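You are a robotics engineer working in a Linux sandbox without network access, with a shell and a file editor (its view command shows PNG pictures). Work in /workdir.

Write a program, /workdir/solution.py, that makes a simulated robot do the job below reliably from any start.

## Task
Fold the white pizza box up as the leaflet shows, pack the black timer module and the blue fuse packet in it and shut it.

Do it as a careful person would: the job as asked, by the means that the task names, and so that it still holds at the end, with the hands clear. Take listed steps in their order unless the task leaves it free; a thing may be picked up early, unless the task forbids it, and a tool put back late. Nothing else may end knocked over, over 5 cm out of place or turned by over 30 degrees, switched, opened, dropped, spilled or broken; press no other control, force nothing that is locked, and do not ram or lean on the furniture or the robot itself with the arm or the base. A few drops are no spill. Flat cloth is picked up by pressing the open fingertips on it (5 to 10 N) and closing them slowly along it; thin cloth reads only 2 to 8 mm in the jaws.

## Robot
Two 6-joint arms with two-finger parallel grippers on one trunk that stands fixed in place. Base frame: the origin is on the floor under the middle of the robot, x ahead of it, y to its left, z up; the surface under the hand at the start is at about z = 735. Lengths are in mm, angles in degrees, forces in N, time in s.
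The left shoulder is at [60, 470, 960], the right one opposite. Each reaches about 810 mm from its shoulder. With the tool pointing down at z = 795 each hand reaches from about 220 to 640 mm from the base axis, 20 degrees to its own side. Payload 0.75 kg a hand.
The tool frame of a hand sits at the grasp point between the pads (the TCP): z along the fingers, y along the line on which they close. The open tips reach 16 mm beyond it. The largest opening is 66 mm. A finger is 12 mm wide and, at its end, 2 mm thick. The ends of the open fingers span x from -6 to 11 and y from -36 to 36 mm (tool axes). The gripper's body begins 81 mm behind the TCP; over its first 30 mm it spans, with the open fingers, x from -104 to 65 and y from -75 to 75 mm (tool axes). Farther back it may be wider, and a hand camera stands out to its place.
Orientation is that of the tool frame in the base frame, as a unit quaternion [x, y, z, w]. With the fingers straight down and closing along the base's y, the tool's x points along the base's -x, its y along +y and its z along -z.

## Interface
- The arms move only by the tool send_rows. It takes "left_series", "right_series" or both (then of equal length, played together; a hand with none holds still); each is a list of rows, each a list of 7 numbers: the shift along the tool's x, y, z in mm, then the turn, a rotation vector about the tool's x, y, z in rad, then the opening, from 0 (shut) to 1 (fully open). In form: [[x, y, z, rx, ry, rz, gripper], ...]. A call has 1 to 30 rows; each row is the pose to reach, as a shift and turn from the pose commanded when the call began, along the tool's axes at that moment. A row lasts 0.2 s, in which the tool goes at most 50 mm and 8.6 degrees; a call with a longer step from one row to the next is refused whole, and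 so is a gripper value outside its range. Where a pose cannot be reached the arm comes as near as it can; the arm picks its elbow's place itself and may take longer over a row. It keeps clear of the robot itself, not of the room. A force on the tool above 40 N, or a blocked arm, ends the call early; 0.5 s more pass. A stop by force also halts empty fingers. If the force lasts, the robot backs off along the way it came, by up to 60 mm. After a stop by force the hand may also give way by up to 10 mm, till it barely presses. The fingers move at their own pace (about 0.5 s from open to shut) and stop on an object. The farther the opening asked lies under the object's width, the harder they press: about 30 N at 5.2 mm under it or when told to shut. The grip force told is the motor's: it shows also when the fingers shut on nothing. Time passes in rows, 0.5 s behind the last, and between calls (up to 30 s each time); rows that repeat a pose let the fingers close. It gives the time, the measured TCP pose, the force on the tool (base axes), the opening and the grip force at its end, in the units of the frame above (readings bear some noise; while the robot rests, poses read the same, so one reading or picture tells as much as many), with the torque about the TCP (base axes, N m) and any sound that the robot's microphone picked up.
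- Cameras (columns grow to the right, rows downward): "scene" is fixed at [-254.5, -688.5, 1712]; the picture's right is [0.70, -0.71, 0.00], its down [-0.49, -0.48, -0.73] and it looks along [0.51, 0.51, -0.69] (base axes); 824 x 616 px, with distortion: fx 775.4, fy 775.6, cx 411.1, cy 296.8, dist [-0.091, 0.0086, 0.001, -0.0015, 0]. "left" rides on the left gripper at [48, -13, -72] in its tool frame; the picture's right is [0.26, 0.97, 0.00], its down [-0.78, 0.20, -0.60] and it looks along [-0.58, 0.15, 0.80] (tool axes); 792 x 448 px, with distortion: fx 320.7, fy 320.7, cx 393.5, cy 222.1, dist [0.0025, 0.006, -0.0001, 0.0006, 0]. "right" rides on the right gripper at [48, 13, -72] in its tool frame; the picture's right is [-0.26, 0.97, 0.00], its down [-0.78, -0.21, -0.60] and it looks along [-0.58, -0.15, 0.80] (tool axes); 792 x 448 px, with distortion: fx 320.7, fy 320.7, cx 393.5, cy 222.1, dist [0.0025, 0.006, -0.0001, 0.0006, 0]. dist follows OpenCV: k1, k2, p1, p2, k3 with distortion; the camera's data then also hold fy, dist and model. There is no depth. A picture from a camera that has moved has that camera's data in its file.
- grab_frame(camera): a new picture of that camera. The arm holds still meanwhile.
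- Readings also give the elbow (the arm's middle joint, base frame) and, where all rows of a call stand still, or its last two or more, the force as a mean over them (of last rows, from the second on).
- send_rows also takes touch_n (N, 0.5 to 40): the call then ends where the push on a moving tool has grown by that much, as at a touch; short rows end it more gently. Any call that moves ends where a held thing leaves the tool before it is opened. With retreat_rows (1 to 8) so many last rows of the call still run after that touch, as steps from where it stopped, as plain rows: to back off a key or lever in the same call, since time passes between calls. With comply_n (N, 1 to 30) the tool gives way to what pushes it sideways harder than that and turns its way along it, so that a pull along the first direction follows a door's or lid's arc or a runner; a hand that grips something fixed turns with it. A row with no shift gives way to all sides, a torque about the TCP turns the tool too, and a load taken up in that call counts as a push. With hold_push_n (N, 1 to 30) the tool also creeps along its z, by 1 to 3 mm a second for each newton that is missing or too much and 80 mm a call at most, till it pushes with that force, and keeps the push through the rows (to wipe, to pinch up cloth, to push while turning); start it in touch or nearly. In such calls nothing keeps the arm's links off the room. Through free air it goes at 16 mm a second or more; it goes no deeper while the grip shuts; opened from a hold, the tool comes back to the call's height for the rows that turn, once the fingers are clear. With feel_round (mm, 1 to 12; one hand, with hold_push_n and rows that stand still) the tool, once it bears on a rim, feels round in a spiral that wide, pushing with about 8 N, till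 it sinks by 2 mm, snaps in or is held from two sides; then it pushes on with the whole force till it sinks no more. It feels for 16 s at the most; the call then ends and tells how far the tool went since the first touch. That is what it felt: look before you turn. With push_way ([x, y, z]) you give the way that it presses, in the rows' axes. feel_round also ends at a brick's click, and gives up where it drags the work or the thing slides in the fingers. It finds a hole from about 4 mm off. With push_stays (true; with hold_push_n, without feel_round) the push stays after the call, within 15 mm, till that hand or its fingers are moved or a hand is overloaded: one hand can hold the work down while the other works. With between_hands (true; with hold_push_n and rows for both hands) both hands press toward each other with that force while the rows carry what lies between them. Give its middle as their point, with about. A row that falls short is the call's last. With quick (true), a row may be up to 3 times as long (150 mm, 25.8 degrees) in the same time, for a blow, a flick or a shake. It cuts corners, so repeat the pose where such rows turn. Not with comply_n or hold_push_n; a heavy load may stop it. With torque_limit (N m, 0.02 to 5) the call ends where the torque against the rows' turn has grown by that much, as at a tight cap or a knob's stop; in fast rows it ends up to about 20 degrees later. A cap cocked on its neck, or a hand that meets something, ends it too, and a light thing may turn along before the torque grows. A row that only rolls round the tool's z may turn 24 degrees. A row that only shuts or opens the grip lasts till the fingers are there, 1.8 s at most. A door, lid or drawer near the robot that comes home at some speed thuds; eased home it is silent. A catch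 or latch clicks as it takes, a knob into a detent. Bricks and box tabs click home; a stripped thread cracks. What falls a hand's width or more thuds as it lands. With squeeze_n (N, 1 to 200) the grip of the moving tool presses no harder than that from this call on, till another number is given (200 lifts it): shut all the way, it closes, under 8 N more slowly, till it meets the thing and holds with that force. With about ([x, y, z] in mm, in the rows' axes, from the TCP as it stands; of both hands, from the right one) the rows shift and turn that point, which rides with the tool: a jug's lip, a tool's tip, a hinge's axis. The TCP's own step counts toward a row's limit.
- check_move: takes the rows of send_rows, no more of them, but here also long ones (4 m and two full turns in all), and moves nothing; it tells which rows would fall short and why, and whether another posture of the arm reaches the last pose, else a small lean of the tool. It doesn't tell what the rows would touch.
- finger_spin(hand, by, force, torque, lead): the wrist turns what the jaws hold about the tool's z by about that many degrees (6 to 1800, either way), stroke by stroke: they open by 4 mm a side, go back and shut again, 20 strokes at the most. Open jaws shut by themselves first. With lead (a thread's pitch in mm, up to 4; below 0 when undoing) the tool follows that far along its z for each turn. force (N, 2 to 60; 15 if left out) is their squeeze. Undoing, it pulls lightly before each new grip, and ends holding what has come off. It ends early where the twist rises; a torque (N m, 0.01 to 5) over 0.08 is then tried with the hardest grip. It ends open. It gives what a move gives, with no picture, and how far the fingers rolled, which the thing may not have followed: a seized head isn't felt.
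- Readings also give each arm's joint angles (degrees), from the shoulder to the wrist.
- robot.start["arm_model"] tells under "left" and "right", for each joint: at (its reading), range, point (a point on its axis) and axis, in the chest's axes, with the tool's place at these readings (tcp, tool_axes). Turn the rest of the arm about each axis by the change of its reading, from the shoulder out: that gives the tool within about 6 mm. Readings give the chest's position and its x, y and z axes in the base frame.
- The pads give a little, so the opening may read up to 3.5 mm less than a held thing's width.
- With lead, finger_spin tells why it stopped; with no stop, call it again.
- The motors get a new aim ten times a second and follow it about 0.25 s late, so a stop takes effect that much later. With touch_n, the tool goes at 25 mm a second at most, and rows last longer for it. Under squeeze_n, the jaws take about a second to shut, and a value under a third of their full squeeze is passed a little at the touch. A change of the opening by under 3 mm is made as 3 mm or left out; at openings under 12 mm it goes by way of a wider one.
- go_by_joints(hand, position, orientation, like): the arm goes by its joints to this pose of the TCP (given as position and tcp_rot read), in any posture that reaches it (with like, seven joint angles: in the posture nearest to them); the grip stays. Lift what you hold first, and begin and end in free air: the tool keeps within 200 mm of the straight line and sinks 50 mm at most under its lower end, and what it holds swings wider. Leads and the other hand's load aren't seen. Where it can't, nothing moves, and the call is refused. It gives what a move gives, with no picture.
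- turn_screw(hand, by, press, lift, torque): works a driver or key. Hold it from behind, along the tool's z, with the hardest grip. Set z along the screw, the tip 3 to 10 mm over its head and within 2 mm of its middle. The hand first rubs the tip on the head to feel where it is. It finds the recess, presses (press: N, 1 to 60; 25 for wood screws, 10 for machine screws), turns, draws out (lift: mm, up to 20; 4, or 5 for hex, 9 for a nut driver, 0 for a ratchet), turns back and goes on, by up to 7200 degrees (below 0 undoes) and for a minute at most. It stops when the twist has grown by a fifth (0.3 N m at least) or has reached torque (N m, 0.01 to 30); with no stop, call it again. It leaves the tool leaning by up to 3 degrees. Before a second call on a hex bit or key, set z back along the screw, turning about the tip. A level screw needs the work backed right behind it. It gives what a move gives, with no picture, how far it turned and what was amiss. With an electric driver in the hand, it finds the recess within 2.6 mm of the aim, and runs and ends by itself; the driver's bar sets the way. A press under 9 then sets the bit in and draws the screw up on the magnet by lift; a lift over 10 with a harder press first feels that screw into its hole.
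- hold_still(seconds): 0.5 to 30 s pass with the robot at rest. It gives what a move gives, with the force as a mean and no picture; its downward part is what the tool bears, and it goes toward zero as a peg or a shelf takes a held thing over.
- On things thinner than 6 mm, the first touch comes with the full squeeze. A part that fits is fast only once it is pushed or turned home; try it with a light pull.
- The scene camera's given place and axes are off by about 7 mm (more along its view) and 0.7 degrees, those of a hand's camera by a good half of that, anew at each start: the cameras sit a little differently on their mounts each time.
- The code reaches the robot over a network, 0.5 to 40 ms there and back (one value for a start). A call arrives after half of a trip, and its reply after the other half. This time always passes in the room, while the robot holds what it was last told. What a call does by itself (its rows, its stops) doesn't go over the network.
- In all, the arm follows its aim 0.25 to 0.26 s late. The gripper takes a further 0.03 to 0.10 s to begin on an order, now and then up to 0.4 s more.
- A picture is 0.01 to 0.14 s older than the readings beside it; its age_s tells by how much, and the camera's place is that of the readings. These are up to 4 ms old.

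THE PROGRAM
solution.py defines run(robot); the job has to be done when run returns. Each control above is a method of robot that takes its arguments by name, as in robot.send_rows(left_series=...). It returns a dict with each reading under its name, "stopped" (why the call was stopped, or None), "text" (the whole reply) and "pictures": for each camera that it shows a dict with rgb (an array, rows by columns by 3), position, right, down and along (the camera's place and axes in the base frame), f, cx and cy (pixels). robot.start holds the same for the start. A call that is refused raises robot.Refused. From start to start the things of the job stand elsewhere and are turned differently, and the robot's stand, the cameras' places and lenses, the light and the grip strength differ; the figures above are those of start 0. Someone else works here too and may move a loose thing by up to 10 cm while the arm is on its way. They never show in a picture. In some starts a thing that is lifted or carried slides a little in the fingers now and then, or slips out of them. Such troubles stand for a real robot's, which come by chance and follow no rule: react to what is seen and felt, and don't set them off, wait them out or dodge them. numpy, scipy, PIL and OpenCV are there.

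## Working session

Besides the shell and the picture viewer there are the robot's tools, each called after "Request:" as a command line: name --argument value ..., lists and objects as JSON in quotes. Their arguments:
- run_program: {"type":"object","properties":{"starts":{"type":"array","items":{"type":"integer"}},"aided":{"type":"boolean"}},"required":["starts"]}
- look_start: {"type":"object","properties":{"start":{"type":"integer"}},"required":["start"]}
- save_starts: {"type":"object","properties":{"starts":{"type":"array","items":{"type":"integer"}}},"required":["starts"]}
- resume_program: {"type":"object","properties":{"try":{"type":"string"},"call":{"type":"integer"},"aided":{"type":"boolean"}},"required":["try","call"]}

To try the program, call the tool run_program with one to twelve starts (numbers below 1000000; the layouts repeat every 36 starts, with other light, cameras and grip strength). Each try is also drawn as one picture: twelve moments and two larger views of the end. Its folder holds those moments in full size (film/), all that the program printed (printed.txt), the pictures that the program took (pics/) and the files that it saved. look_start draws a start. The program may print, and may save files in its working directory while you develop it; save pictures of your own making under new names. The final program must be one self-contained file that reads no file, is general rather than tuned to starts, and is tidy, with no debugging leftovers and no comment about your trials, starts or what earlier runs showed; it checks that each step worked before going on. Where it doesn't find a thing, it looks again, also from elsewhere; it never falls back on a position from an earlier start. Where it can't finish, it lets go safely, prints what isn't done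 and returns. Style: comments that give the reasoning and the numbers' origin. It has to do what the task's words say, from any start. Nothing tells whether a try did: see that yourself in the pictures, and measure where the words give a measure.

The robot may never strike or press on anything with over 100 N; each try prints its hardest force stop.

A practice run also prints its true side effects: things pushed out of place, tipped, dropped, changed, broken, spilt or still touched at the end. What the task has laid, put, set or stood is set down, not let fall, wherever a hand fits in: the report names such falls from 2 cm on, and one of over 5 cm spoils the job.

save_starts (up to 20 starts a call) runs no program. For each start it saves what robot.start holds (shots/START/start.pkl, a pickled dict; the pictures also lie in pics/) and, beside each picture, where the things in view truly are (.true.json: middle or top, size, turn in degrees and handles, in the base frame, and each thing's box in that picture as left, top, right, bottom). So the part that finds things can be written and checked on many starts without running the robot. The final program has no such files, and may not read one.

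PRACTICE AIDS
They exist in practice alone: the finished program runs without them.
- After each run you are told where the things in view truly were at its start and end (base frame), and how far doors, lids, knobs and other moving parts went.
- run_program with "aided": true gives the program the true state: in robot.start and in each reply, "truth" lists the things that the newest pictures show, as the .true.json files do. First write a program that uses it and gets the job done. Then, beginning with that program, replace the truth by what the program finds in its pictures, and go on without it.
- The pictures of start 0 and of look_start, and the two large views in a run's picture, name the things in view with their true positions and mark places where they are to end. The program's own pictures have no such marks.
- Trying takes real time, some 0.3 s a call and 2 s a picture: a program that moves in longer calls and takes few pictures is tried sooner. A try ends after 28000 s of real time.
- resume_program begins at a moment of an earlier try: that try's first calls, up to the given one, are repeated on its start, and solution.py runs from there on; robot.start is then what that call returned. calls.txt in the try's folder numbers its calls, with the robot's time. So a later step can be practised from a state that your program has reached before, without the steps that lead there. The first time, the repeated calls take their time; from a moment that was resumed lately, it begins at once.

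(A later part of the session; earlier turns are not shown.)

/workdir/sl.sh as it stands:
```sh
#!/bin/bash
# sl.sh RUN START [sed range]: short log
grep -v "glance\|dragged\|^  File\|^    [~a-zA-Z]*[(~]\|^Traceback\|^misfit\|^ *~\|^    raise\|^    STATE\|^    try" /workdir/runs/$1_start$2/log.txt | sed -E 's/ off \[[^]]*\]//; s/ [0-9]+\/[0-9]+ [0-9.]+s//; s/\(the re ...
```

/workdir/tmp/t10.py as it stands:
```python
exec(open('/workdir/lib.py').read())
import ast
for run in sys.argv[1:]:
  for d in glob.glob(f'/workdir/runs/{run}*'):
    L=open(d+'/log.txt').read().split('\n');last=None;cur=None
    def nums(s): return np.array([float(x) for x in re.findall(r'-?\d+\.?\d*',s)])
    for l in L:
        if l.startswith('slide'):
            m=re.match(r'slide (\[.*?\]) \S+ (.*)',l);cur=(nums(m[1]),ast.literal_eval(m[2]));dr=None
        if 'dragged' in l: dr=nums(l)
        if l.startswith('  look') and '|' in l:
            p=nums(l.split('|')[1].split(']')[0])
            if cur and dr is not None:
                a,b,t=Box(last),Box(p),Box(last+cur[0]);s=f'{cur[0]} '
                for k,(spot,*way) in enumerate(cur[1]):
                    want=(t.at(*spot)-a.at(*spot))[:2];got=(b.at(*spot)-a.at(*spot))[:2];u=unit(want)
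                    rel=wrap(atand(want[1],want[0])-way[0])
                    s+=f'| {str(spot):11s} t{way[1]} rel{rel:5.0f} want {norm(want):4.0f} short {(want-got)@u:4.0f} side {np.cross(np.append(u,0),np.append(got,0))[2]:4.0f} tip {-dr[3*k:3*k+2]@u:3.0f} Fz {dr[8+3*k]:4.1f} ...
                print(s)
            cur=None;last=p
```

```bash
cd /workdir && for s in 17 4; do echo == $s; ./sl.sh 046 $s; done
```

```text
== 17
 look 50 |[475.7 26.3 -2.2] 
goal [440. -20. -80.] 10
slide [-15.2 -26. -57.7] 6 (((-76,83),-80,32,0),((70,-135),45,20,0)) left
 look 59 |[536.1 -1.8 -19.7] 
slide [-36.2 22. -10.2] 14 (((-72,200),-45,20,0),((-70,-135),45,20,0)) left
 look 67 |[519.6 15.2 -24.4] si--4 
slide [-39.6 5.6 -15.5] 11 (((-72,200),-45,20,0),((-76,-85),45,20,0)) left
 look 75 |[506.5 14. -33.2] 
slide [-46. -13.7 -36.7] 7 (((-76,83),-10,32,0),((76,-85),45,20,0)) left
 look 83 |[484.9 -7.2 -56.3] 
slide [-45.5 -13. -23.8] 7 (((-113,0),-80,32,0),((76,-85),10,32,0)) left
 look 91 |[464.7 -13.4 -65.6] 
slide [-24.9 -6.9 -14.4] 9 (((-113,0),-80,32,0),((113,0),45,20,0)) left
 look 99 |[458.3 -18.7 -70.1] 
slide [-18.5 -1.4 -10. ] 10 (((-113,0),-80,32,0),((113,0),10,32,0)) left
 look 107 |[452.7 -20. -72.9] 
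slide [-12.8 -0.3 -7.1] 10 (((-113,0),-80,32,0),((113,0),10,32,0)) left
 look 115 |[449.7 -20. -74.7] in+3 fe++5 
STEP lift side- 7 ['right',(True,-1,0),[((-110.5,0),60,27,90)]]
 look 129 si-=13 |[450.4 -20.7 -74.5] 
STEP lift side+ 15 ['left',(False,1,0),[((110.5,-12),150,27,90)]]
 look 143 si-=18 si+=14 |[452.2 -20.1 -73.9] 
STEP fold side- 6 ['left',(1,0),[((20,0),150,40,90)]]
 look 155 si-=79 si+=14 |[452.3 -20.3 -73.9] 
STEP fold side+ 4 ['right',(-1,0),[((-40,0),0,40,0)]]
 look 169 si-=75 si+=81 |[452.7 -20.7 -74. ] 
STEP fold side- 4 ['left',(-1,0),[((40,0),150,40,0)]]
 look 181 si-=81 si+=65 |[454.4 -14.2 -75.2] 
goal [440. 20. -80.] 4
slide [-14.7 33.8 -4.8] 14 ((-1,-1,15),) left
 look 192 si-=81 si+=65 |[439.6 20.6 -80.1] si+-3 
STEP fold side+ 3 ['right',(1,15),[((-40,0),330,27,-90)]]
 look 206 si-=81 si+=82 |[439.9 20.2 -80.1] 
-- stage 0 done,robot 447 s,real 511 s
STEP ear front ear+ 3 ['right',(-1,0,0),[((-50,130),30,27,0)]]
 look 221 si-=81 si+=82 fe+=87 |[441.5 19. -80.2] 
goal [440. -40. -30.] 9
slide [ -1.9 -59. 50.2] 11 ((-1,-1,0),) left
 look 235 si-=81 si+=82 fe+=87 |[438.6 -42. -30. ] 
STEP ear front ear- 10 ['right',(-1,0,0),[((0,180),0,27,0)]]
 look 248 si-=81 fe-=86 si+=82 fe+=87 |[439.2 -42.1 -30.1] 
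-- stage 1 done,robot 545 s,real 640 s
STEP ear back ear- 13 ['left',(-1,0,0),[((0,-100),120,27,90)]]
 look 263 si-=82 fe-=86 be-=91 si+=82 fe+=87 |[439.4 -40.9 -30. ] 
goal [ 460. -20. -100.] 4
slide [ -0. 0.7 -50.2] 11 ((-1,1,0),) left
 look 276 si-=80 fe-=86 be-=91 si+=82 fe+=87 |[440.1 -41.4 -80.1] 
slide [ 19.5 21.8 -20. ] 17 ((1,1,-15),) right
 look 287 si-=80 fe-=86 be-=91 si+=81 fe+=87 |[ 461.6 -19.5 -100.6] 
STEP ear back ear+ 5 ['right',(1,15,135),[((-50,-100),90,27,90)]]
 look 301 si-=80 fe-=86 be-=91 si+=76 fe+=87 be+=90 |[463.7 -18.6 -99.7] 
-- stage 2 done,robot 671 s,real 802 s
STEP tip front 12 ['right',(1,-1,0),[((0,-88),60,27,90)]]
 look 318 fr=19 si-=80 fe-=86 be-=91 si+=76 fe+=86 be+=90 |[ 463.3 -19.4 -100.2] in+3 
goal [440. -20. -60.] 0
slide [-23.8 -0.2 40.3] 11 ((1,1,-15),) right
 look 331 fr=19 si-=80 fe-=86 be-=91 si+=76 fe+=86 be+=90 |[439.1 -18.1 -60.5] 
STEP roll front 0 ['right',(20,1,30),[((-20,28),0,27,-90),(-72,25,-1,10)]]
 look 357 fr=53 to=56 in=6 si-=82 fe-=86 be-=91 si+=82 fe+=87 be+=90 |[449. -13.7 -59.4] fr+83 to-42 in-5 fe-+15 BAD
goal [440. -20. -70.] 1
slide [ -8.8 -5.7 -10.7] 15 ((-1,-1,0),) left
 look 367 fr=53 to=56 in=6 si-=80 fe-=86 be-=91 si+=82 fe+=87 be+=90 |[442.5 -20. -69.8] fr+83 to-42 in-5 BAD
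STEP roll front 1 ['right',(20,1,0),[((-20,28),0,40,-90),(-72,25,-1,0)]]
 [stopped] 381 stopped in row 18 (right hand): the held thing left the tool; the commanded pose is now the measured one
 [stopped] 389 stopped in row 5 (right hand): the held thing left the tool; the commanded pose is now the measured one
 look 398 fr=38 to=53 in=6 si-=81 fe-=86 be-=79 si+=82 fe+=86 be+=90 |[477.2 -7.6 -68.2] fr+97 to-41 in-6 BAD
goal [480. 0. -70.] -2
STEP roll front -2 ['right',(20,1,15),[((0,28),0,40,-90),(-72,25,1,0)]]
 look 425 fr=51 to=56 in=6 si-=82 fe-=86 be-=79 si+=82 fe+=87 be+=90 |[490.7 -4.1 -67.3] to-32 in+33 
goal [480. -20. -60.] -1
slide [-11.3 -16.2 7.3] 11 ((-1,-1,0),) left
 look 434 fr=51 to=56 in=6 si-=81 fe-=86 be-=79 si+=82 fe+=87 be+=90 |[479.2 -19.5 -59.8] to-31 in+32 
STEP roll front -3 ['right',(20,1,0),[((-20,28),0,40,-90),(-72,25,1,10)]]
 look 462 fr=51 to=56 in=36 si-=82 fe-=86 be-=79 si+=82 fe+=87 be+=90 |[479.9 -21.6 -60. ] to-3 
goal [460. -20. -60.] 1
slide [-20.4 1.4 0.1] 11 ((-1,-1,0),) left
 look 472 fr=51 to=56 in=35 si-=82 fe-=86 be-=79 si+=82 fe+=87 be+=90 |[460.4 -19.2 -59.8] to-4 
STEP roll front -2 ['right',(20,1,15),[((-20,28),0,27,90),(-72,25,1,-10)]]
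 look 495 fr=51 to=56 in=42 si-=82 fe-=86 be-=79 si+=82 fe+=87 be+=90 |[459. -21.6 -60.2] 
goal [460. -20. -60.] 1
<run_path>.Trouble: this step did not work: roll front

== 4
 look 48 |[452.4 61.2 179.6] 
goal [ 380. 40. -110.] 17
slide [-52.2 -1.5 50.4] 10 (((-70,-135),-45,10,0),((76,83),45,20,0)) left
 look 56 |[ 445.7 62.5 -158.9] wi-+5 si++9 fe+-4 be+-4 BAD
slide [-64.1 -23.5 49. ] 11 (((-70,-135),-10,10,0),((76,83),45,20,0)) left
 look 64 |[ 446.2 58.3 -145. ] 
slide [-65.4 -19. 35. ] 11 (((-70,-135),-10,10,0),((76,83),45,20,0)) left
 look 72 |[ 430.2 53.2 -136.4] si++3 
slide [-49.9 -14.3 26.4] 11 (((-70,-135),-10,10,0),((76,83),45,20,0)) left
 look 80 |[ 416. 53.6 -128.4] 
slide [-35.3 -14.7 18.4] 11 (((-70,-135),-10,10,0),((76,83),45,20,0)) left
 look 88 |[ 403.9 48.6 -122.2] in-3 
slide [-23.3 -9.7 12.3] 11 (((-70,-135),-10,10,0),((76,83),45,20,0)) left
 look 96 |[ 396.4 46. -118.4] in-4 
STEP lift side+ 13 ['left',(True,1,0),[((110.5,0),180,15,0)]]
 look 113 si+=14 wi+=2 |[ 398. 46.8 -118.5] 
STEP lift side- 15 ['right',(False,-1,15),[((-110.5,-12),90,15,0)]]
 look 126 si-=15 si+=20 |[ 399.7 45.2 -119.1] 
STEP fold side+ 7 ['right',(-1,0),[((-20,0),30,40,-90)]]
 look 142 si-=15 si+=81 |[ 400. 45.2 -119. ] 
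STEP fold side- 4 ['left',(1,0),[((40,0),150,40,0)]]
 look 156 si-=82 si+=81 |[ 400.3 45.2 -118.9] 
-- stage 0 done,robot 345 s,real 385 s
STEP ear front ear- 9 ['left',(-1,0,0),[((50,130),150,27,0)]]
 look 171 si-=82 fe-=87 si+=81 |[ 401.1 45.9 -118.8] 
goal [380. 0. -80.] 10
slide [-21.4 -46.6 18.9] 19 ((-1,-1,15),) left
 look 182 si-=82 fe-=86 si+=81 |[ 377.7 -0.3 -100. ] to+3 
slide [ 2.6 0.6 20. ] 19 ((-1,-1,15),) left
 look 194 si-=82 fe-=86 si+=81 |[378.5 0.6 -80.1] 
STEP ear front ear+ 10 ['right',(-1,0,0),[((-50,130),30,27,0)]]
 look 208 si-=82 fe-=86 si+=81 fe+=84 |[378.6 0.5 -80.2] 
-- stage 1 done,robot 468 s,real 548 s
STEP ear back ear+ 4 ['right',(1,15,135),[((0,-100),0,15,-90)]]
 look 223 si-=82 fe-=86 si+=78 fe+=84 be+=90 |[379.2 0.1 -79.9] 
STEP ear back ear- 14 ['left',(-1,0,0),[((50,-100),180,15,90)]]
 look 239 si-=82 fe-=86 be-=90 si+=78 fe+=84 be+=90 |[379.6 0.8 -79.9] 
-- stage 2 done,robot 546 s,real 655 s
STEP tip front 10 ['left',(-1,-1,-15),[((0,-88),120,15,90)]]
 look 256 fr=19 si-=82 fe-=86 be-=90 si+=78 fe+=84 be+=90 |[376.9 1.2 -80.1] 
goal [380. -20. -50.] 4
slide [ 2.7 -22.1 30. ] 21 ((-1,-1,0),) left
 look 270 fr=19 si-=80 fe-=86 be-=90 si+=78 fe+=84 be+=90 |[380.8 -22.9 -50. ] 
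STEP roll front 4 ['right',(20,1,30),[((0,28),0,27,0),(-72,25,-1,0)]]
 [stopped] 279 stopped in row 25 (right hand): the force on the tool passed its limit at 44 N 
Trying again: stopped in row 25 (right hand): the force on the tool passed its limit at 44 N 
 look 283 fr=48 li=2 si-=76 fe-=86 be-=90 si+=77 fe+=86 be+=90 |[360. 23.2 -49.8] fr+45 in+71 BAD
goal [380. -20. -40.] 7
slide [ 20.4 -43.9 9.8] 17 ((-1,1,0),) left
 look 295 fr=48 si-=77 fe-=86 be-=90 si+=77 fe+=86 be+=90 |[379.1 -19.3 -39.8] fr+20 in+71 BAD
STEP roll front 6 ['right',(20,1,15),[((-20,28),0,27,90),(-72,25,1,-10)]]
 look 321 fr=50 si-=66 fe-=74 be-=90 si+=76 fe+=78 be+=90 |[380. 13.1 -26.1] fr+62 to-6 in+58 BAD
STEP roll front 4 ['right',(20,1,0),[((-20,28),0,40,90),(-72,25,-1,10)]]
 look 346 fr=38 si-=66 fe-=74 be-=90 si+=76 fe+=78 be+=90 |[372.2 -0.8 -30.9] to+95 in+99 
goal [400. 0. -30.] 7
slide [28. 0.2 1. ] 2 ((1,1,-30),) right
 look 357 fr=38 si-=66 fe-=74 be-=90 si+=75 fe+=78 be+=90 |[400.1 1. -29.5] to+95 in+99 
STEP roll front 6 ['right',(20,1,0),[((0,28),300,40,-90),(-72,25,1,0)]]
 look 382 fr=15 si-=66 fe-=74 be-=90 si+=75 fe+=78 be+=90 |[398. -6.3 -30.9] to+106 in+58 
goal [400. 0. -20.] 6
slide [ 2. 5.7 10.9] -3 ((1,1,-30),) right
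 look 394 fr=16 si-=66 fe-=74 be-=90 si+=76 fe+=78 be+=90 |[399.7 1.9 -19.5] to+104 in+53 ba-3 
STEP roll front 1 ['right',(20,1,0),[((-20,28),0,40,90),(-72,25,1,-10)]]
 look 418 fr=14 si-=66 fe-=74 be-=90 si+=76 fe+=78 be+=90 |[399.1 -4.9 -21.9] in+3 
goal [400. 0. -20.] 5
<run_path>.Trouble: this step did not work: roll front
```

```bash
cd /workdir
for s in 23 30; do echo == $s; ./sl.sh 046 $s | grep -v "^ look.*si-=.*si+=8. \(fe\|be\|[|]\)XX" | cut -c1-135; done; python3 tmp/t10.py 046 2>&1 | head -30
```

```text
== 23
 look 48 |[316.4 30.9 -5.6] 
goal [ 360. 20. -100.] 20
slide [ 63.8 9.2 -44.3] 6 (((-58,236),-80,10,0),((70,-135),45,10,0)) left
 look 56 |[377.7 34.6 -41.4] 
slide [-17.8 -13.8 -58.5] 7 (((-113,0),-10,20,0),((113,0),45,20,0)) left
 look 64 |[368.9 13.8 -85.3] 
slide [ -9.6 6.4 -14.7] 9 (((-113,0),-10,32,0),((113,0),10,32,0)) left
 look 74 |[368.4 16.4 -96.8] 
STEP lift side- 19 ['right',(True,-1,0),[((-110.5,-12),0,27,-90)]]
 look 93 si-=9 si+=13 |[369.5 15.5 -97.3] 
STEP fold side- 10 ['left',(1,0),[((40,0),120,40,-90)]]
 look 107 si-=81 si+=13 |[370. 16. -97.2] 
STEP fold side+ 7 ['right',(-1,0),[((-40,0),0,40,0)]]
 look 121 si-=77 si+=80 |[370.3 15.8 -97.2] 
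-- stage 0 done,robot 276 s,real 295 s
goal [ 380. 60. -100.] 10
slide [ 9.3 45. -2.7] 22 ((-1,-1,0),) left
 look 132 si-=76 si+=80 |[377.3 59.1 -99.9] 
STEP ear front ear+ 10 ['right',(-1,0,0),[((-50,130),60,27,0)]]
 look 147 si-=76 si+=80 fe+=86 |[378.3 58.4 -99.9] 
goal [ 380. -20. -100.] 8
slide [ 1.4 -78.4 -0.1] 17 ((-1,-1,0),) left
 look 159 si-=76 si+=80 fe+=86 |[ 382.7 -21.4 -100. ] si--5 be-+4 
STEP ear front ear- 1 ['left',(1,15,135),[((50,130),150,27,0)]]
 look 174 si-=81 fe-=87 si+=80 fe+=86 |[ 384.9 -17.2 -101.4] 
-- stage 1 done,robot 408 s,real 464 s
goal [360. 0. -90.] 11
slide [-25. 17.7 11.4] 22 ((1,1,0),) right
 look 188 si-=81 fe-=87 si+=80 fe+=86 |[364.1 0.7 -90.8] 
STEP ear back ear- 10 ['left',(-1,0,0),[((50,-100),240,15,0)]]
 look 203 si-=81 fe-=87 be-=91 si+=80 fe+=86 |[364.5 1.9 -90.8] 
STEP ear back ear+ 11 ['right',(1,0,0),[((-50,-100),300,15,0)]]
 look 217 si-=81 fe-=87 be-=91 si+=80 fe+=86 be+=91 |[364.4 0.8 -91. ] fr+3 ba+3 li-4 
-- stage 2 done,robot 509 s,real 601 s
STEP tip front 8 ['right',(1,1,15),[((0,-88),30,15,-90)]]
 look 236 fr=19 si-=81 fe-=86 be-=91 si+=80 fe+=86 be+=90 |[362.4 0.8 -90.9] 
goal [ 380. 40. -130.] 5
slide [ 17.5 39.2 -39.2] 20 ((1,1,0),) right
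 look 247 fr=19 si-=81 fe-=86 be-=91 si+=79 fe+=86 be+=90 |[ 379. 42.5 -130. ] 
STEP roll front 5 ['left',(-20,-1,30),[((20,28),180,27,-90),(72,25,1,0)]]
 [key] 266 heard click,click
 look 271 fr=89 to=81 in=98 si-=89 fe-=90 be-=91 si+=89 fe+=90 be+=90 |[ 381.9 39.9 -129.5] fr+43 to-73 in-97 fe--10 fe+-10 BAD
goal [ 380. 40. -130.] 2
STEP roll front 2 ['left',(-20,-1,15),[((20,28),180,27,90),(72,25,1,0)]]
 look 297 fr=89 to=87 in=92 si-=89 fe-=90 be-=91 si+=89 fe+=90 be+=90 |[ 381.1 41.5 -129.3] to-17 in-92 fe++23 BAD
STEP roll front 4 ['left',(-20,-1,15),[((20,28),180,27,-90),(72,25,-1,0)]]
 look 323 fr=89 to=88 in=90 si-=89 fe-=90 be-=91 si+=89 fe+=90 be+=90 |[ 382.5 42.8 -129.3] to-11 in-96 fe++24 BAD
goal [ 380. 40. -130.] 7
STEP roll front 2 ['left',(-20,-1,15),[((20,28),180,27,90),(72,25,-1,0)]]
 look 349 fr=89 to=89 in=90 si-=89 fe-=90 be-=91 si+=89 fe+=90 be+=90 |[ 383.2 44. -128.5] to-4 in-99 fe++24 BAD
goal [ 380. 40. -130.] 8
STEP roll front 3 ['left',(-20,1,-30),[((0,28),180,27,-90),(72,25,1,0)]]
 look 374 fr=89 to=90 in=90 si-=89 fe-=90 be-=91 si+=89 fe+=90 be+=90 |[ 383.7 45.7 -128.4] to-21 in-90 fe++24 BAD
goal [ 380. 40. -130.] 6
<run_path>.Trouble: this step did not work: roll front

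== 30
 look 48 |[442.5 -3.6 37.4] 
goal [ 360. 20. -100.] 18
slide [-22.6 44. -27.2] 14 (((58,236),-80,10,0),((-70,-135),10,20,0)) left
 look 56 |[431.5 33. 13.7] 
slide [-31.2 7.6 -43.7] 13 (((-72,200),-10,10,0),((-76,-85),80,20,0)) left
 look 64 |[423.2 35.5 -20.1] 
slide [-43.3 5.1 -30. ] 14 (((-72,200),-80,32,0),((70,-135),10,20,0)) left
 look 73 |[404. 29.4 -42.2] si--3 
slide [-43.9 -8.6 -47.7] 8 (((-76,83),-80,32,0),((76,-85),10,10,0)) left
 look 81 |[380.9 4.5 -74.6] 
slide [-21.6 16.2 -25.4] 10 (((-113,0),-10,32,0),((113,0),10,32,0)) left
 look 91 |[364.9 17.1 -93.4] 
STEP lift side- 11 ['right',(True,1,0),[((-110.5,-12),0,15,-90)]]
 look 109 si-=14 |[366.1 15.6 -93.3] si--4 
STEP lift side+ 20 ['left',(False,1,0),[((110.5,0),120,15,0)]]
 look 121 si-=20 si+=14 |[369.2 18.4 -94.1] 
STEP fold side- 10 ['left',(1,0),[((20,0),180,40,90)]]
 look 133 si-=81 si+=14 |[369.8 19.5 -94.1] 
STEP fold side+ 4 ['right',(-1,0),[((-40,0),0,40,0)]]
 look 145 si-=75 si+=80 |[370.1 19.2 -94.2] in+3 si--65 BAD
STEP fold side- 6 ['left',(1,0),[((40,0),180,40,0)]]
 look 159 si-=82 si+=74 |[370.4 20. -94.1] 
STEP fold side+ 5 ['right',(1,0),[((-40,0),0,40,0)]]
 look 172 si-=77 si+=80 |[370.6 19.4 -94.1] 
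-- stage 0 done,robot 393 s,real 439 s
STEP ear front ear+ 8 ['right',(-1,0,0),[((-50,130),60,27,0)]]
 look 184 si-=77 si+=80 fe+=86 |[371.3 18.9 -94.1] 
STEP ear front ear- 6 ['left',(1,0,0),[((50,130),150,27,0)]]
 look 197 si-=83 fe-=87 si+=80 fe+=86 |[372.2 19.5 -93.9] 
-- stage 1 done,robot 456 s,real 534 s
STEP ear back ear- 9 ['left',(-1,15,45),[((50,-100),210,15,0)]]
 look 211 si-=75 fe-=87 be-=89 si+=80 fe+=86 |[373.4 19.3 -94.5] in+3 
STEP ear back ear+ 10 ['right',(1,15,135),[((-50,-100),0,15,-90)]]
 look 226 si-=75 fe-=87 be-=89 si+=77 fe+=86 be+=91 |[374.3 19.5 -94.2] in+4 ba-3 si-+3 
-- stage 2 done,robot 528 s,real 637 s
STEP tip front 9 ['right',(1,1,0),[((0,-88),30,15,-90)]]
 look 244 fr=18 si-=75 fe-=86 be-=89 si+=77 fe+=86 be+=91 |[373.3 19.7 -93.4] 
goal [ 400. 40. -130.] 4
slide [ 25.8 21. -36.6] 20 ((1,1,0),) right
 look 257 fr=18 si-=75 fe-=86 be-=89 si+=77 fe+=86 be+=91 |[ 399.9 39.4 -129.9] to+3 in+4 
STEP roll front 4 ['left',(-20,-1,30),[((20,28),180,27,-90),(72,25,-1,0)]]
 [stopped] 270 stopped in row 9 (left hand): the force on the tool passed its limit at 40 N 
Trying again: stopped in row 9 (left hand): the force on the tool passed its limit at 40 N 
 look 274 fr=54 to=29 in=7 si-=77 fe-=87 be-=89 si+=77 fe+=86 be+=90 |[ 441.3 12.5 -137.2] fr+52 to-24 in+50 ba-3 BAD
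goal [ 420. 40. -130.] 5
slide [-21.2 28.6 7.2] 18 ((1,-1,0),) right
 look 283 fr=54 to=29 in=7 si-=77 fe-=87 be-=89 si+=77 fe+=86 be+=90 |[ 422.2 40.1 -130.2] fr+53 to-24 in+50 BAD
STEP roll front 5 ['left',(-20,-1,15),[((20,28),180,27,90),(72,25,1,0)]]
 [stopped] 303 stopped in row 3 (left hand): the held thing left the tool; the commanded pose is now the measured one
 look 311 fr=42 to=55 si-=72 fe-=70 be-=89 si+=80 fe+=86 be+=90 |[ 448.4 10. -135. ] to-49 in+54 ba-3 
goal [ 400. 20. -120.] 4
slide [-48.8 11.7 14.9] 17 ((1,1,0),) right
 look 321 fr=42 to=55 si-=72 fe-=70 be-=89 si+=80 fe+=86 be+=90 |[ 400.4 21.7 -120.1] to-50 in+53 
STEP roll front 1 ['left',(-20,-1,30),[((20,28),180,27,90),(72,25,-1,10)]]
 look 345 fr=54 to=56 in=5 si-=83 fe-=87 be-=89 si+=80 fe+=86 be+=90 |[ 416. 8.9 -124. ] fr+39 to-45 in+54 fe-+9 fe++4 BAD
STEP roll front 4 ['left',(-20,-1,15),[((20,28),180,27,-90),(72,25,1,-10)]]
 look 367 fr=54 to=60 in=2 si-=83 fe-=87 be-=89 si+=80 fe+=86 be+=90 |[ 423.1 5.8 -124.1] fr-4 to-52 in+66 
goal [ 400. 20. -120.] 4
slide [-23.3 15. 4.2] 21 ((1,1,0),) right
 look 378 fr=54 to=60 in=2 si-=83 fe-=87 be-=89 si+=80 fe+=86 be+=90 |[ 399.9 18.5 -120.1] fr-5 to-51 in+67 
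STEP roll front -1 ['left',(-20,-1,30),[((0,28),180,27,90),(72,25,1,10)]]
 look 401 fr=54 to=60 in=32 si-=83 fe-=87 be-=89 si+=80 fe+=86 be+=90 |[ 402.2 18.3 -120.2] to-9 in+64 fe-+6 fe+-74 BAD
<run_path>.Trouble: this step did not work: roll front

Traceback (most recent call last):
  File "/workdir/tmp/t10.py", line 9, in <module>
    m=re.match(r'slide (\[.*?\]) \S+ (.*)',l);cur=(nums(m[1]),ast.literal_eval(m[2]));dr=None
                                                              ~~~~~~~~~~~~~~~~^^^^^^
SyntaxError: invalid syntax
```

```bash
cd /workdir && wc -l src/* && ls runs | tail -30
```

```text
    81 src/a_math.py
   352 src/b_arm.py
   113 src/c_box.py
   229 src/d_vision.py
   336 src/e_room.py
   138 src/f_plan.py
   628 src/g_steps.py
    88 src/j_job.py
    85 src/z_debug.py
  2050 total
023_start33
024_start33
025_start33
026_start33
027_start33
028_start33
029_start33
030_start33
031_start33
032_start33
033_start33
034_start33
035_start33
036_start33
037_start33
038_start33
039_start33
040_start33
041_start33
042_start17
042_start33
043_start33
044_start33
045_start33
046_start0
046_start17
046_start23
046_start30
046_start33
046_start4
```

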